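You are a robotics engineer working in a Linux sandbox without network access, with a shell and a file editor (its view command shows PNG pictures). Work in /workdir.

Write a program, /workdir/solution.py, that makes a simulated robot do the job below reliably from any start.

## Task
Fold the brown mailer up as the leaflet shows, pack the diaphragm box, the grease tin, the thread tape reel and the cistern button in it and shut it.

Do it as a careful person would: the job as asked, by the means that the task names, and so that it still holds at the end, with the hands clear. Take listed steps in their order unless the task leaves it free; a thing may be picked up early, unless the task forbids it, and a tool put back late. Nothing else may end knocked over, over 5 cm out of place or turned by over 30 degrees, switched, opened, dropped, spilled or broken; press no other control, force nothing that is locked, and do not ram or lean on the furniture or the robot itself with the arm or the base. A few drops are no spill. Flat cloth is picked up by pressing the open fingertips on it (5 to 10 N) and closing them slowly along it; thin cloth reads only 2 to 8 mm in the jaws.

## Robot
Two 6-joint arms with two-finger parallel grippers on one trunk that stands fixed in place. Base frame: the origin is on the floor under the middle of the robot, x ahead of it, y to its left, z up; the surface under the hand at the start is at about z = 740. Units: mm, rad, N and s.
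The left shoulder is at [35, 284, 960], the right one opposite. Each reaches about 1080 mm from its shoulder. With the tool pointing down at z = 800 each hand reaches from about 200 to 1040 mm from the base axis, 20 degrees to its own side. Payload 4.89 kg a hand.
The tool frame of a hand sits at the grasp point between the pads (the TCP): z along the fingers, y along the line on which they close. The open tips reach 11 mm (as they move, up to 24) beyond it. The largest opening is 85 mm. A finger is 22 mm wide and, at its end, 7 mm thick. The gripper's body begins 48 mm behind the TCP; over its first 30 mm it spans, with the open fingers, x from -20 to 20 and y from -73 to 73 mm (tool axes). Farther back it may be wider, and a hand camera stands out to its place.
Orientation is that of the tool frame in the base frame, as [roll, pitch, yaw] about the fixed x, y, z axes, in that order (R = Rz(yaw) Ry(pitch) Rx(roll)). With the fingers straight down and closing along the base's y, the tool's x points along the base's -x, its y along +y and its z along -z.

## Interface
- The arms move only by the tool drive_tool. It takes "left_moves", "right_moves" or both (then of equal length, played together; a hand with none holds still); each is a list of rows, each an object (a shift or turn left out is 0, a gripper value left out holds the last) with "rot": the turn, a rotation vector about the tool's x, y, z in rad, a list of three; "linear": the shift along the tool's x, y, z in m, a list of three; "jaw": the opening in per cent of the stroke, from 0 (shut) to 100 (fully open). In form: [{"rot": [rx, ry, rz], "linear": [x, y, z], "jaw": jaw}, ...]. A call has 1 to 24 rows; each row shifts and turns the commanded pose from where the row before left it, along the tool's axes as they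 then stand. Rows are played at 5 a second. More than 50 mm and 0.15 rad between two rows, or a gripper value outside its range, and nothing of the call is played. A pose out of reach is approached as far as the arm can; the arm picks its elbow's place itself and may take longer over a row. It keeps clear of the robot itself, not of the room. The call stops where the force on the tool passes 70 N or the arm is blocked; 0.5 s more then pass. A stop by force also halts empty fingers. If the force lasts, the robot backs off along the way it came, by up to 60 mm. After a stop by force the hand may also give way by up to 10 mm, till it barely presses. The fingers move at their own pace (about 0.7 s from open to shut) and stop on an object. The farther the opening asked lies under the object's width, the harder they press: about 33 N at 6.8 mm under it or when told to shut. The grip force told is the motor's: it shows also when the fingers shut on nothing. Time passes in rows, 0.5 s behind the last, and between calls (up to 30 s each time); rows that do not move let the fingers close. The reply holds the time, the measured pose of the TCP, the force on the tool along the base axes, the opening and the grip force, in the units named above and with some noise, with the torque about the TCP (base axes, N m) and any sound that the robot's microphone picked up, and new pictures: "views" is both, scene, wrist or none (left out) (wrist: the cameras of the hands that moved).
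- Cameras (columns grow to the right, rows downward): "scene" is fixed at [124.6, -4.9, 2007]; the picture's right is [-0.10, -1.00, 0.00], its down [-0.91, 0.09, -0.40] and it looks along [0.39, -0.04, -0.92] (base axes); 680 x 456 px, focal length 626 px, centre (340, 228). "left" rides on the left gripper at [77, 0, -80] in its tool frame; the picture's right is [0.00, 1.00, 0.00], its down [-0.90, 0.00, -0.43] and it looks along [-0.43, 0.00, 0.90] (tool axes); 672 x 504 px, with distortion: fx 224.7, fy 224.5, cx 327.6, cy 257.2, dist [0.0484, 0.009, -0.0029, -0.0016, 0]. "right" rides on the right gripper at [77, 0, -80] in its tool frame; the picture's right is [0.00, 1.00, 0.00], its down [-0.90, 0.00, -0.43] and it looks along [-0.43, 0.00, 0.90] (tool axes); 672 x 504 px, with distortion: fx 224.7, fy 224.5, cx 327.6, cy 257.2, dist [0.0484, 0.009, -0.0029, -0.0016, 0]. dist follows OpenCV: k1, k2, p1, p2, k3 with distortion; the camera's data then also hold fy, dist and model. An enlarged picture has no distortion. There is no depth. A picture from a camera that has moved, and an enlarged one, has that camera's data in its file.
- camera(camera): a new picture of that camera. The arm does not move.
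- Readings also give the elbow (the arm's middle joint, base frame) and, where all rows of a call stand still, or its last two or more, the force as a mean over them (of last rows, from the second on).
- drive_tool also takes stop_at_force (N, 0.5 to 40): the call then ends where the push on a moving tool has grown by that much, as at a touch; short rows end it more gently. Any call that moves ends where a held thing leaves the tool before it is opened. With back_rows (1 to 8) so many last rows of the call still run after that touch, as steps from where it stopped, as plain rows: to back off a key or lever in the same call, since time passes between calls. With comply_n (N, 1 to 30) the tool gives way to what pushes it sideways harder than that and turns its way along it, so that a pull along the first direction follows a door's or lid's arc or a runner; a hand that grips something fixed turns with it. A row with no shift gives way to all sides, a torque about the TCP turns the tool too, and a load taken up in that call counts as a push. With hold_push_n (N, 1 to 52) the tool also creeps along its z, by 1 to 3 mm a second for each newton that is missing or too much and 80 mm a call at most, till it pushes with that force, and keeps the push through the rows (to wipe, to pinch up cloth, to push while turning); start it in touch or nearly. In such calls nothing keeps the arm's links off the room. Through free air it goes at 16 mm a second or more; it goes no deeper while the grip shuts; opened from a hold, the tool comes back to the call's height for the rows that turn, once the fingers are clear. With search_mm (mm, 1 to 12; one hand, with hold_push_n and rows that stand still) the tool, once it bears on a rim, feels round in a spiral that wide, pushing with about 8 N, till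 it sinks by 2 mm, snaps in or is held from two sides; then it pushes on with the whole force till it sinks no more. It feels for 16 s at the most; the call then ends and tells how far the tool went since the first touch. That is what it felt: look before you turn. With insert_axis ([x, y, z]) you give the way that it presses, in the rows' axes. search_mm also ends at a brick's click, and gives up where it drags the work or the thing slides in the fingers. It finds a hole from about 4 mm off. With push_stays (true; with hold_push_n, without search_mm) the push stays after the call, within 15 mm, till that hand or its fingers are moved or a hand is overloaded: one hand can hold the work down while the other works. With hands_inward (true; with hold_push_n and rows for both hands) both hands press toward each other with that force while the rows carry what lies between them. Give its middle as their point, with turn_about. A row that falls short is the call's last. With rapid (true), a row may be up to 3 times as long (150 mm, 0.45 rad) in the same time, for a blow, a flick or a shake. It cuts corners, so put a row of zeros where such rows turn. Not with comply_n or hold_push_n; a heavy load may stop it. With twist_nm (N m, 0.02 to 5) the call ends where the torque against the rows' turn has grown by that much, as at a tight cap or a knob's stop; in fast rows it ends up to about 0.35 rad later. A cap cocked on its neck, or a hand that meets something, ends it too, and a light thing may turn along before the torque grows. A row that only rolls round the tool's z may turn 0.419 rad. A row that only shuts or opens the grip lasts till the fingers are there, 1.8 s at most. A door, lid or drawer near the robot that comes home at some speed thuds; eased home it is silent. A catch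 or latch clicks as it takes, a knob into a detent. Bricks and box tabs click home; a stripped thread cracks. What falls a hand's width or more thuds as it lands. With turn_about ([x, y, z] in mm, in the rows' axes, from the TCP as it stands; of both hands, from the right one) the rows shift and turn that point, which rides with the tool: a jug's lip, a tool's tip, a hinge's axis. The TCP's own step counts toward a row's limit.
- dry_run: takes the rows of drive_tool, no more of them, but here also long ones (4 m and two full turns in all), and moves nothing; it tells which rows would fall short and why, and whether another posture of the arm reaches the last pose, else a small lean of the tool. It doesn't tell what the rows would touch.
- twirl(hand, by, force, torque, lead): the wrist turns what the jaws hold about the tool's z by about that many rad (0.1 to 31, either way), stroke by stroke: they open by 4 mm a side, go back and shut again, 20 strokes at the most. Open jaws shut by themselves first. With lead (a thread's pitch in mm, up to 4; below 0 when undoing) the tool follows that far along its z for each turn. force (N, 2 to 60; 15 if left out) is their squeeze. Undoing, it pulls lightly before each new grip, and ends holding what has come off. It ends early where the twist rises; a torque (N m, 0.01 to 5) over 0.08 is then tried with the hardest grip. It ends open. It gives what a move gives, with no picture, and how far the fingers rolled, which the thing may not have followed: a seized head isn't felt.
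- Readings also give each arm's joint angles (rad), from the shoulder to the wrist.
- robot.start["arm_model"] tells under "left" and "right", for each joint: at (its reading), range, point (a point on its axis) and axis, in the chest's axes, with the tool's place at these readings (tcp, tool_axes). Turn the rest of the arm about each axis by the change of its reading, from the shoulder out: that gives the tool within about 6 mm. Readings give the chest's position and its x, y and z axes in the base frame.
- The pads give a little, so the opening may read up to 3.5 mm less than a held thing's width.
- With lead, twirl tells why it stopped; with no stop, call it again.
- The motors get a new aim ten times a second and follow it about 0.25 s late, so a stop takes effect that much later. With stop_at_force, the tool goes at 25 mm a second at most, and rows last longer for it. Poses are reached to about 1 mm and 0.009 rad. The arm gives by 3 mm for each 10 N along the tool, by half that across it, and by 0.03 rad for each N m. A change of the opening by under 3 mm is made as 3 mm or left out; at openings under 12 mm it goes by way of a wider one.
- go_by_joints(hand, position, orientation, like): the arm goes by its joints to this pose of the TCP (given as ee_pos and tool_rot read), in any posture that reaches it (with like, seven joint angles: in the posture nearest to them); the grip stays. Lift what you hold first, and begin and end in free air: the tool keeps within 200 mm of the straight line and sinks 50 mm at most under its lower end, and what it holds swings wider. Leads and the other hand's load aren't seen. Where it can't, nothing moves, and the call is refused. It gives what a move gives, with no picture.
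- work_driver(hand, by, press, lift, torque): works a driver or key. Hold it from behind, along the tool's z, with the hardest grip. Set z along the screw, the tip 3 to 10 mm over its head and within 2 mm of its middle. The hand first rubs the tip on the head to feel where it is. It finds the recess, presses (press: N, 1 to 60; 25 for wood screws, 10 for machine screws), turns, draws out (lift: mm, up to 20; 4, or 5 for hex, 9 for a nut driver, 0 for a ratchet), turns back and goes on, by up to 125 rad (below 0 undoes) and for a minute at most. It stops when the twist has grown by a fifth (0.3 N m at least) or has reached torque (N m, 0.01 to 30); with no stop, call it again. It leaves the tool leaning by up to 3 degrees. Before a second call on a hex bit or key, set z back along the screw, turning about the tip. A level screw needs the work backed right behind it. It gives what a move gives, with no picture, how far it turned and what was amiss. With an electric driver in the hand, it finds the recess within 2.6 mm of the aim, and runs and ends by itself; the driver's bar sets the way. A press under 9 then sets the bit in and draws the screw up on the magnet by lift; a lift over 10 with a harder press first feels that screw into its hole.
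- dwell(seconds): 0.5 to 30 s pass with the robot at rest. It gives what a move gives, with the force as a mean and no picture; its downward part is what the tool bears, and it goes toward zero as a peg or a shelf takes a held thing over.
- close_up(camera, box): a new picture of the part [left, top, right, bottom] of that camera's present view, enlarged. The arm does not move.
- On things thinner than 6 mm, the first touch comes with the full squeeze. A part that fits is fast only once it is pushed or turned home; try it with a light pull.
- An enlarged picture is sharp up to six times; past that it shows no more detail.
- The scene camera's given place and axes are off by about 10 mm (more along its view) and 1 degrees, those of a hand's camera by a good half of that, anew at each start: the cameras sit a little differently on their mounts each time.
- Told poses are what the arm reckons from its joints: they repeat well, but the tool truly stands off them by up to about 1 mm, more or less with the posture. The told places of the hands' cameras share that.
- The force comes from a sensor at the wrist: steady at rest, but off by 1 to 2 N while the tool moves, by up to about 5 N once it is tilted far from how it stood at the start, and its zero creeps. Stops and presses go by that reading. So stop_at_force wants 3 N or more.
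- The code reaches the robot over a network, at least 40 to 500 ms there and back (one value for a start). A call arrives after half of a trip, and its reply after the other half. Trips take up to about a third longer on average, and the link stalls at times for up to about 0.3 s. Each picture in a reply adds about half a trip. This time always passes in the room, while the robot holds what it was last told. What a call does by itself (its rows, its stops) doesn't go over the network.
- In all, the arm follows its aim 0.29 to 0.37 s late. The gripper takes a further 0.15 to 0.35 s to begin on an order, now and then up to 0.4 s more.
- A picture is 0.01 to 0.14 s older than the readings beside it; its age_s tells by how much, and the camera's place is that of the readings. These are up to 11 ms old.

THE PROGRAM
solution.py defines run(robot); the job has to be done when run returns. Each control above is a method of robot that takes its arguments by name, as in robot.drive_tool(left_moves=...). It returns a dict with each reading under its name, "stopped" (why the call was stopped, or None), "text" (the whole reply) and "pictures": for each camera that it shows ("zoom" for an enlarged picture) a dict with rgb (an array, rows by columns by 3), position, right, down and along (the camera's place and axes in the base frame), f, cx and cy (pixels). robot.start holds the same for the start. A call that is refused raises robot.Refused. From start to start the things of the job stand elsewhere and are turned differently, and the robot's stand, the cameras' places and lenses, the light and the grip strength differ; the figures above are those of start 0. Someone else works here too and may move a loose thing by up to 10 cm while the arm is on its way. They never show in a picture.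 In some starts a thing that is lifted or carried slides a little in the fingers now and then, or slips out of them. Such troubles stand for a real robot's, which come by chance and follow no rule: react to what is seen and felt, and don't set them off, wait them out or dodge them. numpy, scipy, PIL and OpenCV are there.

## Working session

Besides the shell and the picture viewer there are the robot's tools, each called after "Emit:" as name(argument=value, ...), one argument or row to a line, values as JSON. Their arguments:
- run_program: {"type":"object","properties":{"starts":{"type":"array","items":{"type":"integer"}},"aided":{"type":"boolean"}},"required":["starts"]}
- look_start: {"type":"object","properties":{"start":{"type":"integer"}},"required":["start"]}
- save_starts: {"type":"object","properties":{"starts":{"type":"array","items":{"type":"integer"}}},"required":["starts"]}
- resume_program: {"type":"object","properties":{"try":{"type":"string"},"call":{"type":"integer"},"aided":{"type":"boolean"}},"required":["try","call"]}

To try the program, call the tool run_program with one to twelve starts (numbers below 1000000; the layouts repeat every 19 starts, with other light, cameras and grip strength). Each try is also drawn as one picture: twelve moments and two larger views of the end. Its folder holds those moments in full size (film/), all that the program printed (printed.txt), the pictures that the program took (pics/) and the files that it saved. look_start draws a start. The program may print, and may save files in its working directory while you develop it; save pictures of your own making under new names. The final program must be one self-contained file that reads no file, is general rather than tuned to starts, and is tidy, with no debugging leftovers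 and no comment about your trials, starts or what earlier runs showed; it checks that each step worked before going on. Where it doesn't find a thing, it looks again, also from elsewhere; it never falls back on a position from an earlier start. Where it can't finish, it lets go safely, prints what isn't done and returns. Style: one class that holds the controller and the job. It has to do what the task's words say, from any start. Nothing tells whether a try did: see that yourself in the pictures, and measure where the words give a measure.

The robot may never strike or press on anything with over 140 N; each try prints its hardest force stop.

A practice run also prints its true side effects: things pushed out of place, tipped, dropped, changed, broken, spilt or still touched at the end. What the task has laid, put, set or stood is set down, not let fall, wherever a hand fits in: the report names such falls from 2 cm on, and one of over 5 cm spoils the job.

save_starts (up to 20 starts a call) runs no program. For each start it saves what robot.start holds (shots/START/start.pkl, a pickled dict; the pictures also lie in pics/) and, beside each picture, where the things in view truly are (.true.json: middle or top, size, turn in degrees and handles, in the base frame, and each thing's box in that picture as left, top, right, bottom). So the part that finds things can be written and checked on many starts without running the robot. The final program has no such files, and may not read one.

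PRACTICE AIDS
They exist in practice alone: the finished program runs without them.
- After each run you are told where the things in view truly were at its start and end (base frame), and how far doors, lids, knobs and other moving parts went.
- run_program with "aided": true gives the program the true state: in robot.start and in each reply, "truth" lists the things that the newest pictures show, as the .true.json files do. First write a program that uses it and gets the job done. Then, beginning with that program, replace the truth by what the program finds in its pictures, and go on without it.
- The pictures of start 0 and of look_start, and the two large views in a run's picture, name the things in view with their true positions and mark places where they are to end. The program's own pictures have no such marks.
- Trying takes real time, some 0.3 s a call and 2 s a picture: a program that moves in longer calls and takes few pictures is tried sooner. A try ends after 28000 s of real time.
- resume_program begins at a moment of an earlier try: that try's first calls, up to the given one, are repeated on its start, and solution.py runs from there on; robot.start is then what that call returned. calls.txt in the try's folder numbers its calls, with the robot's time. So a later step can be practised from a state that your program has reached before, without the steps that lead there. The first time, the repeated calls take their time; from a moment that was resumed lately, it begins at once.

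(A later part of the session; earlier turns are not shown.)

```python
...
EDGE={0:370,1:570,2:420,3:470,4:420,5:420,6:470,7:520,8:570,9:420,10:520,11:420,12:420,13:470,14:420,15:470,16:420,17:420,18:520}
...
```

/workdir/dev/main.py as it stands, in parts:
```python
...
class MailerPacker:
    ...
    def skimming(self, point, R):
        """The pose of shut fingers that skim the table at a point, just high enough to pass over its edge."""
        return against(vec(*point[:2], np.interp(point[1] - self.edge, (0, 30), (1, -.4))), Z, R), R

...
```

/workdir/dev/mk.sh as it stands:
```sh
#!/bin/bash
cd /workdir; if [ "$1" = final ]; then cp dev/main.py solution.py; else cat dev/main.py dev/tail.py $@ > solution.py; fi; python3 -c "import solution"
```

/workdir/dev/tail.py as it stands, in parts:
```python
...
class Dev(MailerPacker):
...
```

```bash
cd /workdir/dev; python3 ghost.py "(0,1,5,13,15)" 12 2>&1 | tail -20 | cut -c1-200; ./mk.sh; cp main.py main_047.py
```

```text
0 370 The mailer is folded, packed and shut.
   t 661 diap[-222   67]>[-290  100] grea[-129  375]>[-290  290] shove0
   turn_ears_in>fold_ears left joint3 6
   roll_side>lift_side right joint3 7
   roll_side>lift_side left joint3 9
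   shut>tuck_lid_in left joint3 7
   shut>observe left joint3 11
1 570 The mailer is folded, packed and shut.
   t 693 diap[-145  131]>[-290  130] grea[103 346]>[500 290] thre[530 119]>[550 110] shove0
   observe>look_from right wall 15
   turn_blank>shove left reach 8
   turn_blank>shove right wall 34
5 420 The mailer is folded, packed and shut.
   t 692 diap[-217   91]>[-290   90] cist[247 344]>[290 290] shove90 shove30 shove0
13 470 The mailer is folded, packed and shut.
   t 690 grea[-318  182]>[-370  180] thre[190 122]>[290 240] shove90 shove30 shove0
15 470 The mailer is folded, packed and shut.
   t 689 grea[-269  297]>[-290  290] cist[179 275]>[300 200] shove90 shove30 shove0
```

Emit:
run_program(
  starts=[58,61,62,66,68,69,70,71,72,73,74,75],
  aided=true,
)

```text
start 58: the program ran to its end; ended at 969 s after 492 calls; force stops 2, the hardest at 70 N; side effects: none; picture: runs/047_start58/film.png
truly, at the start (base frame, mm): brown mailer middle [685.0, -229.0, 741.0], turned -106.0 degrees; diaphragm box middle [701.0, 196.0, 749.0], turned 27.0 degrees; brown mailer inside top [689.0, -230.0, 743.0], turned -106.0 degrees; grease tin middle [916.0, -53.0, 749.0], turned -158.0 degrees; thread tape reel middle [690.0, -480.0, 748.0], turned -83.0 degrees; cistern button middle [772.0, -493.0, 749.0], turned 54.0 degrees; brown mailer left inner wall middle [731.0, -64.0, 741.0], turned to 0.0 degrees (shut 90.0, open 0.0); brown mailer left front ear middle [640.0, -97.0, 741.0], turned to -0.0 degrees (shut 90.0, open 0.0); brown mailer left wall top middle [724.0, -89.0, 741.0], turned to 0.0 degrees (shut 90.0, open 0.0); brown mailer left outer wall middle [717.0, -116.0, 741.0], turned to -0.0 degrees (shut 90.0, open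 0.0); brown mailer right front ear middle [578.0, -318.0, 741.0], turned to -0.0 degrees (shut 90.0, open 0.0); brown mailer right inner wall middle [638.0, -394.0, 741.0], turned to 0.0 degrees (shut 90.0, open 0.0); brown mailer right wall top middle [646.0, -368.0, 741.0], turned to 0.0 degrees (shut 90.0, open 0.0); brown mailer right outer wall middle [653.0, -342.0, 741.0], turned to -0.0 degrees (shut 90.0, open 0.0); brown mailer left back ear middle [792.0, -140.0, 741.0], turned to 0.0 degrees (shut 90.0, open 0.0); brown mailer front wall middle [608.0, -207.0, 741.0], turned to 0.0 degrees (shut 90.0, open 0.0)
truly, at the end (base frame, mm): brown mailer middle [661.0, 44.0, 741.0], turned -90.0 degrees; brown mailer right wall top middle [660.0, -47.0, 789.0], turned to 90.8 degrees (shut 90.0, open 0.0); brown mailer left wall top middle [661.0, 134.0, 790.0], turned to 90.0 degrees (shut 90.0, open 0.0); brown mailer left outer wall middle [661.0, 137.0, 766.0], turned to 89.4 degrees (shut 90.0, open 0.0); brown mailer right outer wall middle [660.0, -50.0, 766.0], turned to 89.4 degrees (shut 90.0, open 0.0); brown mailer right lid wing middle [658.0, -37.0, 773.0], turned to 95.1 degrees (shut 90.0, open 0.0); brown mailer left lid wing middle [660.0, 122.0, 774.0], turned to 103.1 degrees (shut 90.0, open 0.0); brown mailer left inner wall middle [661.0, 130.0, 766.0], turned to 89.1 degrees (shut 90.0, open 0.0); brown mailer lid middle [661.0, 44.0, 790.0], turned to 87.7 degrees (shut 90.0, open 0.0); brown mailer tuck flap middle [607.0, 44.0, 770.0], turned to 91.7 degrees (shut 90.0, open 0.0); brown mailer front wall middle [604.0, 44.0, 765.0], turned to 89.0 degrees (shut 90.0, open 0.0); brown mailer back wall middle [716.0, 43.0, 766.0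], turned to 91.5 degrees (shut 90.0, open 0.0)
truly, parts that move: brown mailer left inner wall turns from 90 (shut) to 0 (open) degrees: 0 at the start, 0 to 110.7 on the way, 89.1 at the end; brown mailer left front ear turns from 90 (shut) to 0 (open) degrees: -0 at the start, -78.5 to 160.5 on the way, 89.5 at the end; brown mailer left wall top turns from 90 (shut) to 0 (open) degrees: 0 at the start, -0.7 to 98 on the way, 90 at the end; brown mailer left outer wall turns from 90 (shut) to 0 (open) degrees: -0 at the start, -0.1 to 90.6 on the way, 89.4 at the end; brown mailer right front ear turns from 90 (shut) to 0 (open) degrees: -0 at the start, -78.5 to 160.3 on the way, 89.5 at the end; brown mailer right inner wall turns from 90 (shut) to 0 (open) degrees: 0 at the start, 0 to 110 on the way, 88.4 at the end; brown mailer right wall top turns from 90 (shut) to 0 (open) degrees: 0 at the start, 0 to 97.3 on the way, 90.8 at the end; brown mailer right outer wall turns from 90 (shut) to 0 (open) degrees: -0 at the start, -0 to 90.6 on the way, 89.4 at the end
Rolling the right side: stopped in row 4 (left hand): the force on the tool passed its limit at 70 N (the readings are from after the stop); the commanded pose is now the measured one
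Rolling the right side: stopped in row 2 (left hand): the force on the tool passed its limit at 70 N (the readings are from after the stop); the commanded pose is now the measured one
Packing the diaphragm box: stopped in row 6 (left hand): the held thing left the tool; the commanded pose is now the measured one
The mailer is folded, packed and shut.

start 61: the program ran to its end; ended at 769 s after 400 calls; force stops 1, the hardest at 70 N; side effects: none; picture: runs/047_start61/film.png
truly, at the start (base frame, mm): brown mailer middle [694.0, -13.0, 741.0], turned 153.0 degrees; diaphragm box middle [589.0, 301.0, 749.0], turned -40.0 degrees; brown mailer inside top [693.0, -16.0, 743.0], turned 153.0 degrees; grease tin middle [754.0, 149.0, 749.0], turned 95.0 degrees; thread tape reel middle [758.0, -356.0, 748.0], turned -71.0 degrees; cistern button middle [651.0, -330.0, 749.0], turned -157.0 degrees; brown mailer right front ear middle [628.0, 110.0, 741.0], turned to -0.0 degrees (shut 90.0, open 0.0); brown mailer right inner wall middle [541.0, 65.0, 741.0], turned to 0.0 degrees (shut 90.0, open 0.0); brown mailer left lid wing middle [710.0, -201.0, 741.0], turned to 0.0 degrees (shut 90.0, open 0.0); brown mailer tuck flap middle [588.0, -222.0, 741.0], turned to 0.0 degrees (shut 90.0, open 0.0); brown mailer right wall top middle [565.0, 53.0, 741.0], turned to 0.0 degrees (shut 90.0, open 0.0); brown mailer right outer wall middle [590.0, 40.0, 741.0], turned to -0.0 degrees (shut 90.0, open 0.0); brown mailer front wall middle [731.0, 59.0, 741.0], turned to 0.0 degrees (shut 90.0, open 0.0); brown mailer lid middle [622.0, -155.0, 741.0], turned to -0.0 degrees (shut 90.0, open 0.0); brown mailer left back ear middle [761.0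, -135.0, 741.0], turned to 0.0 degrees (shut 90.0, open 0.0); brown mailer right back ear middle [557.0, -32.0, 741.0], turned to 0.0 degrees (shut 90.0, open 0.0)
truly, at the end (base frame, mm): brown mailer middle [511.0, 55.0, 741.0], turned -91.0 degrees; brown mailer inside top [515.0, 55.0, 743.0], turned -91.0 degrees; brown mailer right wall top middle [509.0, -36.0, 789.0], turned to 90.8 degrees (shut 90.0, open 0.0); brown mailer left wall top middle [512.0, 145.0, 789.0], turned to 92.2 degrees (shut 90.0, open 0.0); brown mailer right outer wall middle [509.0, -39.0, 766.0], turned to 89.4 degrees (shut 90.0, open 0.0); brown mailer left outer wall middle [512.0, 148.0, 766.0], turned to 89.4 degrees (shut 90.0, open 0.0); brown mailer right lid wing middle [508.0, -26.0, 772.0], turned to 93.6 degrees (shut 90.0, open 0.0); brown mailer left lid wing middle [510.0, 133.0, 773.0], turned to 103.0 degrees (shut 90.0, open 0.0); brown mailer right inner wall middle [509.0, -32.0, 766.0], turned to 88.4 degrees (shut 90.0, open 0.0); brown mailer left inner wall middle [512.0, 141.0, 766.0], turned to 86.9 degrees (shut 90.0, open 0.0); brown mailer lid middle [511.0, 55.0, 789.0], turned to 88.6 degrees (shut 90.0, open 0.0); brown mailer tuck flap middle [457.0, 55.0, 769.0], turned to 90.9 degrees (shut 90.0, open 0.0); brown mailer front wall middle [454.0, 55.0, 765.0], turned to 89.1 degrees (shut 90.0, open 0.0); brown mailer back wall middle [566.0, 54.0, 766.0], turned to 91.4 degrees (shut 90.0, open 0.0)
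truly, parts that move: brown mailer right front ear turns from 90 (shut) to 0 (open) degrees: -0 at the start, -78.9 to 158.1 on the way, 89.5 at the end; brown mailer right inner wall turns from 90 (shut) to 0 (open) degrees: 0 at the start, 0 to 109.8 on the way, 88.4 at the end; brown mailer left lid wing turns from 90 (shut) to 0 (open) degrees: 0 at the start, -35.3 to 172 on the way, 103 at the end; brown mailer tuck flap turns from 90 (shut) to 0 (open) degrees: 0 at the start, 0 to 111.8 on the way, 90.9 at the end; brown mailer right wall top turns from 90 (shut) to 0 (open) degrees: 0 at the start, -0.1 to 94.9 on the way, 90.8 at the end; brown mailer right outer wall turns from 90 (shut) to 0 (open) degrees: -0 at the start, -0 to 90.6 on the way, 89.4 at the end; brown mailer front wall turns from 90 (shut) to 0 (open) degrees: 0 at the start, -2.8 to 161.9 on the way, 89.1 at the end; brown mailer lid turns from 90 (shut) to 0 (open) degrees: -0 at the start, -0.6 to 88.6 on the way, 88.6 at the end
Folding the front wall: stopped in row 16 (left hand): the force on the tool passed its limit at 70 N (the readings are from after the stop); the commanded pose is now the measured one
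The mailer is folded, packed and shut.

start 62: the program ran to its end; ended at 810 s after 391 calls; force stops 1, the hardest at 70 N; side effects: none; picture: runs/047_start62/film.png
truly, at the start (base frame, mm): brown mailer middle [736.0, 55.0, 741.0], turned 65.0 degrees; diaphragm box middle [511.0, 268.0, 749.0], turned -72.0 degrees; brown mailer inside top [732.0, 57.0, 743.0], turned 65.0 degrees; grease tin middle [673.0, 355.0, 749.0], turned 136.0 degrees; thread tape reel middle [784.0, -314.0, 748.0], turned -174.0 degrees; cistern button middle [764.0, -197.0, 749.0], turned 16.0 degrees; brown mailer left inner wall middle [664.0, -101.0, 741.0], turned to 0.0 degrees (shut 90.0, open 0.0); brown mailer right lid wing middle [631.0, 213.0, 741.0], turned to 0.0 degrees (shut 90.0, open 0.0); brown mailer left wall top middle [675.0, -76.0, 741.0], turned to 0.0 degrees (shut 90.0, open 0.0); brown mailer left outer wall middle [687.0, -52.0, 741.0], turned to -0.0 degrees (shut 90.0, open 0.0); brown mailer right back ear middle [712.0, 192.0, 741.0], turned to 0.0 degrees (shut 90.0, open 0.0); brown mailer left back ear middle [616.0, -15.0, 741.0], turned to 0.0 degrees (shut 90.0, open 0.0); brown mailer left front ear middle [760.0, -82.0, 741.0], turned to -0.0 degrees (shut 90.0, open 0.0); brown mailer right inner wall middle [808.0, 211.0, 741.0], turned to 0.0 degrees (shut 90.0, open 0.0); brown mailer right wall top middle [797.0, 187.0, 741.0], turned to 0.0 degrees (shut 90.0, open 0.0); brown mailer tuck flap middle [523.0, 154.0, 741.0], turned to 0.0 degrees (shut 90.0, open 0.0)
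truly, at the end (base frame, mm): brown mailer middle [508.0, 58.0, 741.0], turned -90.0 degrees; brown mailer right wall top middle [508.0, -32.0, 789.0], turned to 91.0 degrees (shut 90.0, open 0.0); brown mailer left wall top middle [508.0, 148.0, 789.0], turned to 92.3 degrees (shut 90.0, open 0.0); brown mailer right outer wall middle [508.0, -35.0, 766.0], turned to 89.4 degrees (shut 90.0, open 0.0); brown mailer right lid wing middle [506.0, -22.0, 773.0], turned to 94.6 degrees (shut 90.0, open 0.0); brown mailer left outer wall middle [508.0, 152.0, 766.0], turned to 89.4 degrees (shut 90.0, open 0.0); brown mailer left lid wing middle [506.0, 136.0, 774.0], turned to 103.1 degrees (shut 90.0, open 0.0); brown mailer left inner wall middle [508.0, 145.0, 766.0], turned to 86.9 degrees (shut 90.0, open 0.0); brown mailer lid middle [508.0, 58.0, 790.0], turned to 87.7 degrees (shut 90.0, open 0.0); brown mailer tuck flap middle [454.0, 58.0, 770.0], turned to 91.7 degrees (shut 90.0, open 0.0); brown mailer front wall middle [451.0, 58.0, 765.0], turned to 89.1 degrees (shut 90.0, open 0.0); brown mailer back wall middle [564.0, 58.0, 766.0], turned to 91.4 degrees (shut 90.0, open 0.0)
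truly, parts that move: brown mailer left inner wall turns from 90 (shut) to 0 (open) degrees: 0 at the start, 0 to 109.8 on the way, 86.9 at the end; brown mailer right lid wing turns from 90 (shut) to 0 (open) degrees: 0 at the start, -35.6 to 172 on the way, 94.6 at the end; brown mailer left wall top turns from 90 (shut) to 0 (open) degrees: 0 at the start, -0.6 to 98 on the way, 92.3 at the end; brown mailer left outer wall turns from 90 (shut) to 0 (open) degrees: -0 at the start, -0.1 to 90.6 on the way, 89.4 at the end; brown mailer right back ear turns from 90 (shut) to 0 (open) degrees: 0 at the start, -78.1 to 155.4 on the way, 89.5 at the end; brown mailer left back ear turns from 90 (shut) to 0 (open) degrees: 0 at the start, -78.1 to 157.2 on the way, 89.5 at the end; brown mailer left front ear turns from 90 (shut) to 0 (open) degrees: -0 at the start, -78.9 to 160.7 on the way, 89.5 at the end; brown mailer right inner wall turns from 90 (shut) to 0 (open) degrees: 0 at the start, 0 to 109.9 on the way, 88.1 at the end
Rolling the left side: stopped in row 2 (right hand): the force on the tool passed its limit at 70 N (the readings are from after the stop); the commanded pose is now the measured one
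The mailer is folded, packed and shut.

start 66: the program ran to its end; ended at 843 s after 389 calls; force stops 0; side effects: none; picture: runs/047_start66/film.png
truly, at the start (base frame, mm): brown mailer middle [571.0, 46.0, 741.0], turned -69.0 degrees; diaphragm box middle [614.0, 321.0, 749.0], turned -30.0 degrees; brown mailer inside top [574.0, 48.0, 743.0], turned -69.0 degrees; grease tin middle [705.0, 270.0, 749.0], turned 15.0 degrees; thread tape reel middle [571.0, -238.0, 748.0], turned -128.0 degrees; cistern button middle [740.0, -180.0, 749.0], turned 111.0 degrees; brown mailer right front ear middle [537.0, -89.0, 741.0], turned to -0.0 degrees (shut 90.0, open 0.0); brown mailer right inner wall middle [632.0, -114.0, 741.0], turned to 0.0 degrees (shut 90.0, open 0.0); brown mailer right wall top middle [622.0, -89.0, 741.0], turned to 0.0 degrees (shut 90.0, open 0.0); brown mailer right outer wall middle [613.0, -64.0, 741.0], turned to 0.0 degrees (shut 90.0, open 0.0); brown mailer front wall middle [496.0, 18.0, 741.0], turned to 0.0 degrees (shut 90.0, open 0.0); brown mailer left lid wing middle [686.0, 196.0, 741.0], turned to 0.0 degrees (shut 90.0, open 0.0); brown mailer right back ear middle [685.0, -32.0, 741.0], turned to 0.0 degrees (shut 90.0, open 0.0); brown mailer left back ear middle [604.0, 181.0, 741.0], turned to 0.0 degrees (shut 90.0, open 0.0); brown mailer left inner wall middle [509.0, 207.0, 741.0], turned to 0.0 degrees (shut 90.0, open 0.0); brown mailer back wall middle [646.0, 75.0, 741.0], turned to -0.0 degrees (shut 90.0, open 0.0)
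truly, at the end (base frame, mm): brown mailer left wall top middle [512.0, 145.0, 789.0], turned to 91.4 degrees (shut 90.0, open 0.0); brown mailer right wall top middle [511.0, -36.0, 789.0], turned to 90.9 degrees (shut 90.0, open 0.0); brown mailer left outer wall middle [512.0, 148.0, 766.0], turned to 89.4 degrees (shut 90.0, open 0.0); brown mailer right outer wall middle [511.0, -39.0, 766.0], turned to 89.4 degrees (shut 90.0, open 0.0); brown mailer left lid wing middle [510.0, 132.0, 772.0], turned to 103.3 degrees (shut 90.0, open 0.0); brown mailer right lid wing middle [510.0, -26.0, 772.0], turned to 95.4 degrees (shut 90.0, open 0.0); brown mailer left inner wall middle [512.0, 141.0, 766.0], turned to 87.8 degrees (shut 90.0, open 0.0); brown mailer right inner wall middle [511.0, -32.0, 766.0], turned to 88.3 degrees (shut 90.0, open 0.0); brown mailer lid middle [512.0, 54.0, 789.0], turned to 88.8 degrees (shut 90.0, open 0.0); brown mailer tuck flap middle [458.0, 54.0, 768.0], turned to 90.7 degrees (shut 90.0, open 0.0); brown mailer front wall middle [455.0, 55.0, 765.0], turned to 89.0 degrees (shut 90.0, open 0.0); brown mailer back wall middle [567.0, 54.0, 766.0], turned to 91.5 degrees (shut 90.0, open 0.0)
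truly, parts that move: brown mailer right front ear turns from 90 (shut) to 0 (open) degrees: -0 at the start, -78.9 to 162.4 on the way, 89.5 at the end; brown mailer right inner wall turns from 90 (shut) to 0 (open) degrees: 0 at the start, 0 to 109.6 on the way, 88.3 at the end; brown mailer right wall top turns from 90 (shut) to 0 (open) degrees: 0 at the start, 0 to 92.1 on the way, 90.9 at the end; brown mailer right outer wall turns from 90 (shut) to 0 (open) degrees: 0 at the start, -0.1 to 90.6 on the way, 89.4 at the end; brown mailer front wall turns from 90 (shut) to 0 (open) degrees: 0 at the start, -3.2 to 161.2 on the way, 89 at the end; brown mailer left lid wing turns from 90 (shut) to 0 (open) degrees: 0 at the start, -35.8 to 172 on the way, 103.3 at the end; brown mailer right back ear turns from 90 (shut) to 0 (open) degrees: 0 at the start, -78.7 to 153.7 on the way, 89.5 at the end; brown mailer left back ear turns from 90 (shut) to 0 (open) degrees: 0 at the start, -78.7 to 157.7 on the way, 89.5 at the end
Setting the cistern button aside: the cistern button slipped out
The mailer is folded, packed and shut.

start 68: the program ran to its end; ended at 776 s after 358 calls; force stops 0; side effects: none; picture: runs/047_start68/film.png
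truly, at the start (base frame, mm): brown mailer middle [612.0, 57.0, 741.0], turned -90.0 degrees; diaphragm box middle [563.0, 340.0, 749.0], turned -45.0 degrees; brown mailer inside top [616.0, 57.0, 743.0], turned -90.0 degrees; grease tin middle [613.0, 461.0, 749.0], turned 11.0 degrees; thread tape reel middle [578.0, -212.0, 748.0], turned -37.0 degrees; cistern button middle [480.0, -148.0, 749.0], turned 33.0 degrees; brown mailer left inner wall middle [612.0, 229.0, 741.0], turned to 0.0 degrees (shut 90.0, open 0.0); brown mailer right inner wall middle [611.0, -114.0, 741.0], turned to 0.0 degrees (shut 90.0, open 0.0); brown mailer right wall top middle [611.0, -88.0, 741.0], turned to 0.0 degrees (shut 90.0, open 0.0); brown mailer left wall top middle [612.0, 202.0, 741.0], turned to 0.0 degrees (shut 90.0, open 0.0); brown mailer right front ear middle [532.0, -57.0, 741.0], turned to -0.0 degrees (shut 90.0, open 0.0); brown mailer right outer wall middle [611.0, -60.0, 741.0], turned to -0.0 degrees (shut 90.0, open 0.0); brown mailer left outer wall middle [612.0, 175.0, 741.0], turned to -0.0 degrees (shut 90.0, open 0.0); brown mailer left front ear middle [533.0, 172.0, 741.0], turned to -0.0 degrees (shut 90.0, open 0.0); brown mailer left back ear middle [691.0, 171.0, 741.0], turned to 0.0 degrees (shut 90.0, open 0.0); brown mailer right back ear middle [691.0, -57.0, 741.0], turned to 0.0 degrees (shut 90.0, open 0.0)
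truly, at the end (base frame, mm): brown mailer middle [512.0, 60.0, 741.0], turned -92.0 degrees; brown mailer right wall top middle [509.0, -30.0, 790.0], turned to 90.5 degrees (shut 90.0, open 0.0); brown mailer left wall top middle [515.0, 150.0, 789.0], turned to 90.9 degrees (shut 90.0, open 0.0); brown mailer right outer wall middle [509.0, -34.0, 766.0], turned to 89.4 degrees (shut 90.0, open 0.0); brown mailer left outer wall middle [515.0, 153.0, 766.0], turned to 89.4 degrees (shut 90.0, open 0.0); brown mailer right lid wing middle [508.0, -21.0, 772.0], turned to 95.2 degrees (shut 90.0, open 0.0); brown mailer right inner wall middle [509.0, -27.0, 766.0], turned to 88.7 degrees (shut 90.0, open 0.0); brown mailer left lid wing middle [513.0, 138.0, 772.0], turned to 103.2 degrees (shut 90.0, open 0.0); brown mailer left inner wall middle [515.0, 146.0, 766.0], turned to 88.2 degrees (shut 90.0, open 0.0); brown mailer lid middle [512.0, 60.0, 789.0], turned to 89.0 degrees (shut 90.0, open 0.0); brown mailer tuck flap middle [458.0, 61.0, 768.0], turned to 90.5 degrees (shut 90.0, open 0.0); brown mailer front wall middle [455.0, 62.0, 765.0], turned to 89.1 degrees (shut 90.0, open 0.0); brown mailer back wall middle [568.0, 58.0, 766.0], turned to 91.4 degrees (shut 90.0, open 0.0)
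truly, parts that move: brown mailer left inner wall turns from 90 (shut) to 0 (open) degrees: 0 at the start, 0 to 108.8 on the way, 88.2 at the end; brown mailer right inner wall turns from 90 (shut) to 0 (open) degrees: 0 at the start, 0 to 109.3 on the way, 88.7 at the end; brown mailer right wall top turns from 90 (shut) to 0 (open) degrees: 0 at the start, -0.1 to 97.3 on the way, 90.5 at the end; brown mailer left wall top turns from 90 (shut) to 0 (open) degrees: 0 at the start, -0.4 to 98 on the way, 90.9 at the end; brown mailer right front ear turns from 90 (shut) to 0 (open) degrees: -0 at the start, -78.9 to 161.1 on the way, 89.5 at the end; brown mailer right outer wall turns from 90 (shut) to 0 (open) degrees: -0 at the start, -0 to 90.6 on the way, 89.4 at the end; brown mailer left outer wall turns from 90 (shut) to 0 (open) degrees: -0 at the start, -0 to 90.6 on the way, 89.4 at the end; brown mailer left front ear turns from 90 (shut) to 0 (open) degrees: -0 at the start, -78.9 to 160 on the way, 89.5 at the end
The mailer is folded, packed and shut.

start 69: the program ran to its end; ended at 741 s after 397 calls; force stops 1, the hardest at 70 N; side effects: none; picture: runs/047_start69/film.png
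truly, at the start (base frame, mm): brown mailer middle [625.0, 6.0, 741.0], turned -133.0 degrees; diaphragm box middle [695.0, 236.0, 749.0], turned -75.0 degrees; brown mailer inside top [628.0, 3.0, 743.0], turned -133.0 degrees; grease tin middle [573.0, 292.0, 749.0], turned 169.0 degrees; thread tape reel middle [582.0, -243.0, 748.0], turned 117.0 degrees; cistern button middle [707.0, -316.0, 749.0], turned -132.0 degrees; brown mailer left inner wall middle [742.0, 131.0, 741.0], turned to 0.0 degrees (shut 90.0, open 0.0); brown mailer left front ear middle [645.0, 143.0, 741.0], turned to -0.0 degrees (shut 90.0, open 0.0); brown mailer left wall top middle [724.0, 112.0, 741.0], turned to 0.0 degrees (shut 90.0, open 0.0); brown mailer left outer wall middle [705.0, 92.0, 741.0], turned to -0.0 degrees (shut 90.0, open 0.0); brown mailer right inner wall middle [508.0, -120.0, 741.0], turned to 0.0 degrees (shut 90.0, open 0.0); brown mailer right wall top middle [527.0, -100.0, 741.0], turned to 0.0 degrees (shut 90.0, open 0.0); brown mailer right back ear middle [605.0, -132.0, 741.0], turned to 0.0 degrees (shut 90.0, open 0.0); brown mailer right outer wall middle [545.0, -80.0, 741.0], turned to -0.0 degrees (shut 90.0, open 0.0); brown mailer left back ear middle [761.0, 36.0, 741.0], turned to 0.0 degrees (shut 90.0, open 0.0); brown mailer right lid wing middle [676.0, -177.0, 741.0], turned to 0.0 degrees (shut 90.0, open 0.0)
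truly, at the end (base frame, mm): brown mailer middle [516.0, 41.0, 741.0], turned -91.0 degrees; brown mailer inside top [520.0, 40.0, 743.0], turned -91.0 degrees; brown mailer right wall top middle [514.0, -50.0, 789.0], turned to 92.3 degrees (shut 90.0, open 0.0); brown mailer left wall top middle [518.0, 131.0, 789.0], turned to 91.5 degrees (shut 90.0, open 0.0); brown mailer right outer wall middle [514.0, -53.0, 766.0], turned to 89.4 degrees (shut 90.0, open 0.0); brown mailer right lid wing middle [513.0, -40.0, 773.0], turned to 93.1 degrees (shut 90.0, open 0.0); brown mailer left outer wall middle [518.0, 134.0, 766.0], turned to 89.4 degrees (shut 90.0, open 0.0); brown mailer left lid wing middle [516.0, 119.0, 773.0], turned to 103.2 degrees (shut 90.0, open 0.0); brown mailer right inner wall middle [514.0, -46.0, 766.0], turned to 86.8 degrees (shut 90.0, open 0.0); brown mailer left inner wall middle [518.0, 127.0, 766.0], turned to 87.6 degrees (shut 90.0, open 0.0); brown mailer lid middle [516.0, 41.0, 790.0], turned to 87.9 degrees (shut 90.0, open 0.0); brown mailer tuck flap middle [462.0, 41.0, 770.0], turned to 91.5 degrees (shut 90.0, open 0.0); brown mailer front wall middle [459.0, 42.0, 765.0], turned to 89.1 degrees (shut 90.0, open 0.0); brown mailer back wall middle [572.0, 39.0, 766.0], turned to 91.4 degrees (shut 90.0, open 0.0)
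truly, parts that move: brown mailer left inner wall turns from 90 (shut) to 0 (open) degrees: 0 at the start, 0 to 110.4 on the way, 87.6 at the end; brown mailer left front ear turns from 90 (shut) to 0 (open) degrees: -0 at the start, -78.9 to 159.3 on the way, 89.5 at the end; brown mailer left wall top turns from 90 (shut) to 0 (open) degrees: 0 at the start, -0.6 to 98.3 on the way, 91.5 at the end; brown mailer left outer wall turns from 90 (shut) to 0 (open) degrees: -0 at the start, -0.1 to 90.5 on the way, 89.4 at the end; brown mailer right inner wall turns from 90 (shut) to 0 (open) degrees: 0 at the start, 0 to 110.2 on the way, 86.8 at the end; brown mailer right wall top turns from 90 (shut) to 0 (open) degrees: 0 at the start, 0 to 97.3 on the way, 92.3 at the end; brown mailer right back ear turns from 90 (shut) to 0 (open) degrees: 0 at the start, -76.9 to 158.2 on the way, 89.5 at the end; brown mailer right outer wall turns from 90 (shut) to 0 (open) degrees: -0 at the start, -0 to 90.6 on the way, 89.4 at the end
Rolling the left side: stopped in row 2 (right hand): the force on the tool passed its limit at 70 N (the readings are from after the stop); the commanded pose is now the measured one
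The mailer is folded, packed and shut.

start 70: the program ran to its end; ended at 822 s after 417 calls; force stops 0; side effects: none; picture: runs/047_start70/film.png
truly, at the start (base frame, mm): brown mailer middle [744.0, 148.0, 741.0], turned 90.0 degrees; diaphragm box middle [572.0, 350.0, 749.0], turned 135.0 degrees; brown mailer inside top [740.0, 148.0, 743.0], turned 90.0 degrees; grease tin middle [652.0, 369.0, 749.0], turned -75.0 degrees; thread tape reel middle [592.0, -140.0, 748.0], turned -53.0 degrees; cistern button middle [607.0, -253.0, 749.0], turned 26.0 degrees; brown mailer right inner wall middle [745.0, 320.0, 741.0], turned to 0.0 degrees (shut 90.0, open 0.0); brown mailer right back ear middle [665.0, 263.0, 741.0], turned to 0.0 degrees (shut 90.0, open 0.0); brown mailer right wall top middle [745.0, 293.0, 741.0], turned to 0.0 degrees (shut 90.0, open 0.0); brown mailer right lid wing middle [583.0, 247.0, 741.0], turned to 0.0 degrees (shut 90.0, open 0.0); brown mailer right outer wall middle [745.0, 266.0, 741.0], turned to -0.0 degrees (shut 90.0, open 0.0); brown mailer right front ear middle [824.0, 262.0, 741.0], turned to -0.0 degrees (shut 90.0, open 0.0); brown mailer left lid wing middle [583.0, 49.0, 741.0], turned to 0.0 degrees (shut 90.0, open 0.0); brown mailer left back ear middle [665.0, 34.0, 741.0], turned to 0.0 degrees (shut 90.0, open 0.0); brown mailer back wall middle [664.0, 148.0, 741.0], turned to -0.0 degrees (shut 90.0, open 0.0); brown mailer left inner wall middle [744.0, -24.0, 741.0], turned to 0.0 degrees (shut 90.0, open 0.0)
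truly, at the end (base frame, mm): brown mailer right wall top middle [561.0, -40.0, 790.0], turned to 89.4 degrees (shut 90.0, open 0.0); brown mailer left wall top middle [565.0, 141.0, 789.0], turned to 91.8 degrees (shut 90.0, open 0.0); brown mailer right outer wall middle [561.0, -43.0, 766.0], turned to 89.4 degrees (shut 90.0, open 0.0); brown mailer right lid wing middle [560.0, -30.0, 771.0], turned to 95.7 degrees (shut 90.0, open 0.0); brown mailer left outer wall middle [565.0, 144.0, 766.0], turned to 89.4 degrees (shut 90.0, open 0.0); brown mailer right inner wall middle [561.0, -36.0, 766.0], turned to 89.7 degrees (shut 90.0, open 0.0); brown mailer left lid wing middle [564.0, 128.0, 772.0], turned to 103.1 degrees (shut 90.0, open 0.0); brown mailer left inner wall middle [565.0, 137.0, 766.0], turned to 87.3 degrees (shut 90.0, open 0.0); brown mailer lid middle [563.0, 50.0, 789.0], turned to 89.5 degrees (shut 90.0, open 0.0); brown mailer tuck flap middle [509.0, 51.0, 767.0], turned to 90.0 degrees (shut 90.0, open 0.0); brown mailer front wall middle [506.0, 52.0, 765.0], turned to 89.0 degrees (shut 90.0, open 0.0); brown mailer back wall middle [619.0, 49.0, 766.0], turned to 91.5 degrees (shut 90.0, open 0.0)
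truly, parts that move: brown mailer right inner wall turns from 90 (shut) to 0 (open) degrees: 0 at the start, 0 to 111 on the way, 89.7 at the end; brown mailer right back ear turns from 90 (shut) to 0 (open) degrees: 0 at the start, -77.9 to 159 on the way, 89.5 at the end; brown mailer right wall top turns from 90 (shut) to 0 (open) degrees: 0 at the start, 0 to 97.3 on the way, 89.4 at the end; brown mailer right lid wing turns from 90 (shut) to 0 (open) degrees: 0 at the start, -35.8 to 172 on the way, 95.7 at the end; brown mailer right outer wall turns from 90 (shut) to 0 (open) degrees: -0 at the start, -0 to 90.6 on the way, 89.4 at the end; brown mailer right front ear turns from 90 (shut) to 0 (open) degrees: -0 at the start, -78.8 to 161.5 on the way, 89.5 at the end; brown mailer left lid wing turns from 90 (shut) to 0 (open) degrees: 0 at the start, -35.6 to 172 on the way, 103.1 at the end; brown mailer left back ear turns from 90 (shut) to 0 (open) degrees: 0 at the start, -77.9 to 157.2 on the way, 89.5 at the end
The mailer is folded, packed and shut.

start 71: the program ran to its end; ended at 868 s after 444 calls; force stops 3, the hardest at 70 N; side effects: none; picture: runs/047_start71/film.png
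truly, at the start (base frame, mm): brown mailer middle [536.0, 13.0, 741.0], turned -83.0 degrees; diaphragm box middle [611.0, 294.0, 749.0], turned 132.0 degrees; brown mailer inside top [540.0, 13.0, 743.0], turned -83.0 degrees; grease tin middle [477.0, 226.0, 749.0], turned 18.0 degrees; thread tape reel middle [580.0, -389.0, 748.0], turned -153.0 degrees; cistern button middle [706.0, -204.0, 749.0], turned 130.0 degrees; brown mailer right inner wall middle [556.0, -158.0, 741.0], turned to 0.0 degrees (shut 90.0, open 0.0); brown mailer right wall top middle [553.0, -131.0, 741.0], turned to 0.0 degrees (shut 90.0, open 0.0); brown mailer right outer wall middle [550.0, -104.0, 741.0], turned to 0.0 degrees (shut 90.0, open 0.0); brown mailer left lid wing middle [685.0, 130.0, 741.0], turned to 0.0 degrees (shut 90.0, open 0.0); brown mailer left back ear middle [602.0, 135.0, 741.0], turned to 0.0 degrees (shut 90.0, open 0.0); brown mailer right front ear middle [471.0, -110.0, 741.0], turned to -0.0 degrees (shut 90.0, open 0.0); brown mailer left inner wall middle [517.0, 183.0, 741.0], turned to 0.0 degrees (shut 90.0, open 0.0); brown mailer right back ear middle [628.0, -92.0, 741.0], turned to 0.0 degrees (shut 90.0, open 0.0); brown mailer left wall top middle [520.0, 157.0, 741.0], turned to 0.0 degrees (shut 90.0, open 0.0); brown mailer left outer wall middle [523.0, 129.0, 741.0], turned to 0.0 degrees (shut 90.0, open 0.0)
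truly, at the end (base frame, mm): brown mailer middle [517.0, 53.0, 741.0], turned -92.0 degrees; brown mailer right wall top middle [514.0, -37.0, 789.0], turned to 91.2 degrees (shut 90.0, open 0.0); brown mailer left wall top middle [520.0, 144.0, 789.0], turned to 91.7 degrees (shut 90.0, open 0.0); brown mailer right outer wall middle [514.0, -40.0, 766.0], turned to 89.4 degrees (shut 90.0, open 0.0); brown mailer left outer wall middle [520.0, 147.0, 766.0], turned to 89.4 degrees (shut 90.0, open 0.0); brown mailer right lid wing middle [513.0, -27.0, 773.0], turned to 94.3 degrees (shut 90.0, open 0.0); brown mailer left lid wing middle [518.0, 132.0, 774.0], turned to 103.1 degrees (shut 90.0, open 0.0); brown mailer right inner wall middle [514.0, -33.0, 766.0], turned to 87.9 degrees (shut 90.0, open 0.0); brown mailer left inner wall middle [520.0, 140.0, 766.0], turned to 87.4 degrees (shut 90.0, open 0.0); brown mailer lid middle [517.0, 53.0, 790.0], turned to 87.7 degrees (shut 90.0, open 0.0); brown mailer tuck flap middle [463.0, 55.0, 770.0], turned to 91.7 degrees (shut 90.0, open 0.0); brown mailer front wall middle [460.0, 55.0, 765.0], turned to 89.0 degrees (shut 90.0, open 0.0); brown mailer back wall middle [573.0, 52.0, 766.0], turned to 91.5 degrees (shut 90.0, open 0.0)
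truly, parts that move: brown mailer right inner wall turns from 90 (shut) to 0 (open) degrees: 0 at the start, 0 to 109.8 on the way, 87.9 at the end; brown mailer right wall top turns from 90 (shut) to 0 (open) degrees: 0 at the start, -0.1 to 97.3 on the way, 91.2 at the end; brown mailer right outer wall turns from 90 (shut) to 0 (open) degrees: 0 at the start, -0.1 to 90.6 on the way, 89.4 at the end; brown mailer left lid wing turns from 90 (shut) to 0 (open) degrees: 0 at the start, -35.4 to 172 on the way, 103.1 at the end; brown mailer left back ear turns from 90 (shut) to 0 (open) degrees: 0 at the start, -77.1 to 161.7 on the way, 89.5 at the end; brown mailer right front ear turns from 90 (shut) to 0 (open) degrees: -0 at the start, -78.8 to 160.3 on the way, 89.5 at the end; brown mailer left inner wall turns from 90 (shut) to 0 (open) degrees: 0 at the start, 0 to 109.5 on the way, 87.4 at the end; brown mailer right back ear turns from 90 (shut) to 0 (open) degrees: 0 at the start, -77.1 to 159.3 on the way, 89.5 at the end
Folding the front wall: stopped in row 16 (left hand): the force on the tool passed its limit at 70 N (the readings are from after the stop); the commanded pose is now the measured one
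Folding the front wall: stopped in row 16 (left hand): the force on the tool passed its limit at 70 N (the readings are from after the stop); the commanded pose is now the measured one
Rolling the right side: stopped in row 5 (left hand): the force on the tool passed its limit at 70 N (the readings are from after the stop); the commanded pose is now the measured one
The mailer is folded, packed and shut.

start 72: the program ran to its end; ended at 770 s after 364 calls; force stops 0; side effects: none; picture: runs/047_start72/film.png
truly, at the start (base frame, mm): brown mailer middle [652.0, 53.0, 741.0], turned 45.0 degrees; diaphragm box middle [588.0, 404.0, 749.0], turned -43.0 degrees; brown mailer inside top [649.0, 56.0, 743.0], turned 45.0 degrees; grease tin middle [767.0, 320.0, 749.0], turned -39.0 degrees; thread tape reel middle [736.0, -323.0, 748.0], turned -17.0 degrees; cistern button middle [745.0, -129.0, 749.0], turned 138.0 degrees; brown mailer left front ear middle [628.0, -84.0, 741.0], turned to -0.0 degrees (shut 90.0, open 0.0); brown mailer left inner wall middle [531.0, -69.0, 741.0], turned to 0.0 degrees (shut 90.0, open 0.0); brown mailer left wall top middle [550.0, -50.0, 741.0], turned to 0.0 degrees (shut 90.0, open 0.0); brown mailer left outer wall middle [569.0, -31.0, 741.0], turned to 0.0 degrees (shut 90.0, open 0.0); brown mailer front wall middle [709.0, -3.0, 741.0], turned to 0.0 degrees (shut 90.0, open 0.0); brown mailer right lid wing middle [606.0, 237.0, 741.0], turned to 0.0 degrees (shut 90.0, open 0.0); brown mailer right back ear middle [676.0, 190.0, 741.0], turned to 0.0 degrees (shut 90.0, open 0.0); brown mailer right inner wall middle [772.0, 175.0, 741.0], turned to 0.0 degrees (shut 90.0, open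 0.0); leaflet middle [985.0, -60.0, 873.0], turned -107.0 degrees; brown mailer left back ear middle [515.0, 27.0, 741.0], turned to 0.0 degrees (shut 90.0, open 0.0)
truly, at the end (base frame, mm): brown mailer middle [563.0, 49.0, 741.0], turned -91.0 degrees; brown mailer right wall top middle [562.0, -41.0, 789.0], turned to 91.2 degrees (shut 90.0, open 0.0); brown mailer left wall top middle [564.0, 140.0, 789.0], turned to 91.3 degrees (shut 90.0, open 0.0); brown mailer right outer wall middle [562.0, -44.0, 766.0], turned to 89.4 degrees (shut 90.0, open 0.0); brown mailer left outer wall middle [564.0, 143.0, 766.0], turned to 89.4 degrees (shut 90.0, open 0.0); brown mailer right lid wing middle [561.0, -31.0, 772.0], turned to 94.6 degrees (shut 90.0, open 0.0); brown mailer right inner wall middle [562.0, -37.0, 766.0], turned to 88.0 degrees (shut 90.0, open 0.0); brown mailer left lid wing middle [562.0, 127.0, 772.0], turned to 103.3 degrees (shut 90.0, open 0.0); brown mailer left inner wall middle [564.0, 136.0, 766.0], turned to 87.8 degrees (shut 90.0, open 0.0); brown mailer lid middle [563.0, 49.0, 789.0], turned to 89.1 degrees (shut 90.0, open 0.0); brown mailer tuck flap middle [509.0, 50.0, 768.0], turned to 90.4 degrees (shut 90.0, open 0.0); brown mailer front wall middle [506.0, 50.0, 765.0], turned to 89.0 degrees (shut 90.0, open 0.0); brown mailer back wall middle [619.0, 49.0, 766.0], turned to 91.5 degrees (shut 90.0, open 0.0)
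truly, parts that move: brown mailer left front ear turns from 90 (shut) to 0 (open) degrees: -0 at the start, -78.9 to 161.1 on the way, 89.5 at the end; brown mailer left inner wall turns from 90 (shut) to 0 (open) degrees: 0 at the start, 0 to 109.8 on the way, 87.8 at the end; brown mailer left wall top turns from 90 (shut) to 0 (open) degrees: 0 at the start, -0.4 to 98 on the way, 91.3 at the end; brown mailer left outer wall turns from 90 (shut) to 0 (open) degrees: 0 at the start, 0 to 90.6 on the way, 89.4 at the end; brown mailer front wall turns from 90 (shut) to 0 (open) degrees: 0 at the start, -2.6 to 161.1 on the way, 89 at the end; brown mailer right lid wing turns from 90 (shut) to 0 (open) degrees: 0 at the start, -35.5 to 172 on the way, 94.6 at the end; brown mailer right back ear turns from 90 (shut) to 0 (open) degrees: 0 at the start, -77.5 to 157.3 on the way, 89.5 at the end; brown mailer right inner wall turns from 90 (shut) to 0 (open) degrees: 0 at the start, 0 to 109.5 on the way, 88 at the end
The mailer is folded, packed and shut.

start 73: the program ran to its end; ended at 788 s after 404 calls; force stops 0; side effects: none; picture: runs/047_start73/film.png
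truly, at the start (base frame, mm): brown mailer middle [668.0, 69.0, 741.0], turned 153.0 degrees; diaphragm box middle [744.0, 221.0, 749.0], turned 110.0 degrees; brown mailer inside top [666.0, 66.0, 743.0], turned 153.0 degrees; grease tin middle [604.0, 350.0, 749.0], turned -111.0 degrees; thread tape reel middle [786.0, -165.0, 748.0], turned 9.0 degrees; cistern button middle [688.0, -311.0, 749.0], turned 122.0 degrees; brown mailer tuck flap middle [562.0, -140.0, 741.0], turned to 0.0 degrees (shut 90.0, open 0.0); brown mailer left lid wing middle [684.0, -120.0, 741.0], turned to 0.0 degrees (shut 90.0, open 0.0); brown mailer lid middle [596.0, -73.0, 741.0], turned to -0.0 degrees (shut 90.0, open 0.0); brown mailer right lid wing middle [507.0, -30.0, 741.0], turned to 0.0 degrees (shut 90.0, open 0.0); brown mailer right front ear middle [602.0, 191.0, 741.0], turned to -0.0 degrees (shut 90.0, open 0.0); brown mailer left back ear middle [735.0, -53.0, 741.0], turned to 0.0 degrees (shut 90.0, open 0.0); brown mailer back wall middle [632.0, -3.0, 741.0], turned to -0.0 degrees (shut 90.0, open 0.0); brown mailer front wall middle [704.0, 141.0, 741.0], turned to 0.0 degrees (shut 90.0, open 0.0); brown mailer right inner wall middle [515.0, 147.0, 741.0], turned to 0.0 degrees (shut 90.0, open 0.0); brown mailer right wall top middle [539.0, 134.0, 741.0], turned to 0.0 degrees (shut 90.0, open 0.0)
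truly, at the end (base frame, mm): brown mailer middle [514.0, 55.0, 741.0], turned -92.0 degrees; brown mailer inside top [518.0, 55.0, 743.0], turned -92.0 degrees; brown mailer right wall top middle [510.0, -35.0, 790.0], turned to 90.1 degrees (shut 90.0, open 0.0); brown mailer left wall top middle [518.0, 145.0, 789.0], turned to 90.6 degrees (shut 90.0, open 0.0); brown mailer right outer wall middle [510.0, -39.0, 766.0], turned to 89.4 degrees (shut 90.0, open 0.0); brown mailer right lid wing middle [509.0, -26.0, 773.0], turned to 93.9 degrees (shut 90.0, open 0.0); brown mailer left outer wall middle [518.0, 148.0, 766.0], turned to 89.4 degrees (shut 90.0, open 0.0); brown mailer right inner wall middle [510.0, -31.0, 766.0], turned to 89.0 degrees (shut 90.0, open 0.0); brown mailer left lid wing middle [516.0, 133.0, 773.0], turned to 103.1 degrees (shut 90.0, open 0.0); brown mailer left inner wall middle [518.0, 141.0, 766.0], turned to 88.5 degrees (shut 90.0, open 0.0); brown mailer lid middle [514.0, 55.0, 790.0], turned to 88.1 degrees (shut 90.0, open 0.0); brown mailer tuck flap middle [460.0, 57.0, 770.0], turned to 91.3 degrees (shut 90.0, open 0.0); brown mailer front wall middle [457.0, 57.0, 765.0], turned to 89.1 degrees (shut 90.0, open 0.0); brown mailer back wall middle [570.0, 53.0, 766.0], turned to 91.4 degrees (shut 90.0, open 0.0)
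truly, parts that move: brown mailer tuck flap turns from 90 (shut) to 0 (open) degrees: 0 at the start, 0 to 110.2 on the way, 91.3 at the end; brown mailer left lid wing turns from 90 (shut) to 0 (open) degrees: 0 at the start, -35.5 to 172 on the way, 103.1 at the end; brown mailer lid turns from 90 (shut) to 0 (open) degrees: -0 at the start, -0.9 to 88.1 on the way, 88.1 at the end; brown mailer right lid wing turns from 90 (shut) to 0 (open) degrees: 0 at the start, -36.1 to 172 on the way, 93.9 at the end; brown mailer right front ear turns from 90 (shut) to 0 (open) degrees: -0 at the start, -78.9 to 160.7 on the way, 89.5 at the end; brown mailer left back ear turns from 90 (shut) to 0 (open) degrees: 0 at the start, -76.8 to 157 on the way, 89.5 at the end; brown mailer back wall turns from 90 (shut) to 0 (open) degrees: -0 at the start, -0.1 to 161.8 on the way, 91.4 at the end; brown mailer front wall turns from 90 (shut) to 0 (open) degrees: 0 at the start, -3 to 161.2 on the way, 89.1 at the end
Packing the thread tape reel: stopped in row 4 (right hand): the held thing left the tool; the commanded pose is now the measured one
The mailer is folded, packed and shut.

start 74: the program ran to its end; ended at 794 s after 401 calls; force stops 2, the hardest at 70 N; side effects: none; picture: runs/047_start74/film.png
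truly, at the start (base frame, mm): brown mailer middle [605.0, -138.0, 741.0], turned -128.0 degrees; diaphragm box middle [795.0, 137.0, 749.0], turned -149.0 degrees; brown mailer inside top [609.0, -141.0, 743.0], turned -128.0 degrees; grease tin middle [545.0, 195.0, 749.0], turned -157.0 degrees; thread tape reel middle [525.0, -441.0, 748.0], turned -56.0 degrees; cistern button middle [636.0, -421.0, 749.0], turned -61.0 degrees; brown mailer right lid wing middle [671.0, -316.0, 741.0], turned to 0.0 degrees (shut 90.0, open 0.0); brown mailer left front ear middle [613.0, 1.0, 741.0], turned to -0.0 degrees (shut 90.0, open 0.0); brown mailer right back ear middle [597.0, -277.0, 741.0], turned to 0.0 degrees (shut 90.0, open 0.0); brown mailer front wall middle [542.0, -89.0, 741.0], turned to 0.0 degrees (shut 90.0, open 0.0); brown mailer tuck flap middle [790.0, -283.0, 741.0], turned to 0.0 degrees (shut 90.0, open 0.0); brown mailer left wall top middle [695.0, -24.0, 741.0], turned to 0.0 degrees (shut 90.0, open 0.0); brown mailer left outer wall middle [678.0, -46.0, 741.0], turned to -0.0 degrees (shut 90.0, open 0.0); brown mailer left inner wall middle [711.0, -3.0, 741.0], turned to 0.0 degrees (shut 90.0, open 0.0); brown mailer lid middle [731.0, -236.0, 741.0], turned to -0.0 degrees (shut 90.0, open 0.0); brown mailer right inner wall middle [500.0, -274.0, 741.0], turned to 0.0 degrees (shut 90.0, open 0.0)
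truly, at the end (base frame, mm): brown mailer right wall top middle [513.0, -53.0, 789.0], turned to 93.3 degrees (shut 90.0, open 0.0); brown mailer left wall top middle [517.0, 127.0, 789.0], turned to 91.0 degrees (shut 90.0, open 0.0); brown mailer right outer wall middle [513.0, -57.0, 766.0], turned to 89.4 degrees (shut 90.0, open 0.0); brown mailer left outer wall middle [518.0, 130.0, 766.0], turned to 89.4 degrees (shut 90.0, open 0.0); brown mailer right lid wing middle [512.0, -44.0, 771.0], turned to 94.7 degrees (shut 90.0, open 0.0); brown mailer left lid wing middle [516.0, 115.0, 772.0], turned to 103.3 degrees (shut 90.0, open 0.0); brown mailer right inner wall middle [513.0, -49.0, 766.0], turned to 85.8 degrees (shut 90.0, open 0.0); brown mailer left inner wall middle [517.0, 123.0, 766.0], turned to 88.1 degrees (shut 90.0, open 0.0); brown mailer lid middle [516.0, 37.0, 789.0], turned to 89.5 degrees (shut 90.0, open 0.0); brown mailer tuck flap middle [461.0, 38.0, 767.0], turned to 90.0 degrees (shut 90.0, open 0.0); brown mailer front wall middle [458.0, 38.0, 765.0], turned to 89.0 degrees (shut 90.0, open 0.0); brown mailer back wall middle [571.0, 36.0, 766.0], turned to 91.5 degrees (shut 90.0, open 0.0)
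truly, parts that move: brown mailer right lid wing turns from 90 (shut) to 0 (open) degrees: 0 at the start, -35.6 to 172 on the way, 94.7 at the end; brown mailer left front ear turns from 90 (shut) to 0 (open) degrees: -0 at the start, -78.9 to 161 on the way, 89.5 at the end; brown mailer right back ear turns from 90 (shut) to 0 (open) degrees: 0 at the start, -77.3 to 157.8 on the way, 89.5 at the end; brown mailer front wall turns from 90 (shut) to 0 (open) degrees: 0 at the start, -3.1 to 161.8 on the way, 89 at the end; brown mailer tuck flap turns from 90 (shut) to 0 (open) degrees: 0 at the start, 0 to 111 on the way, 90 at the end; brown mailer left wall top turns from 90 (shut) to 0 (open) degrees: 0 at the start, -0.6 to 98.1 on the way, 91 at the end; brown mailer left outer wall turns from 90 (shut) to 0 (open) degrees: -0 at the start, -0.4 to 90.6 on the way, 89.4 at the end; brown mailer left inner wall turns from 90 (shut) to 0 (open) degrees: 0 at the start, 0 to 110.7 on the way, 88.1 at the end
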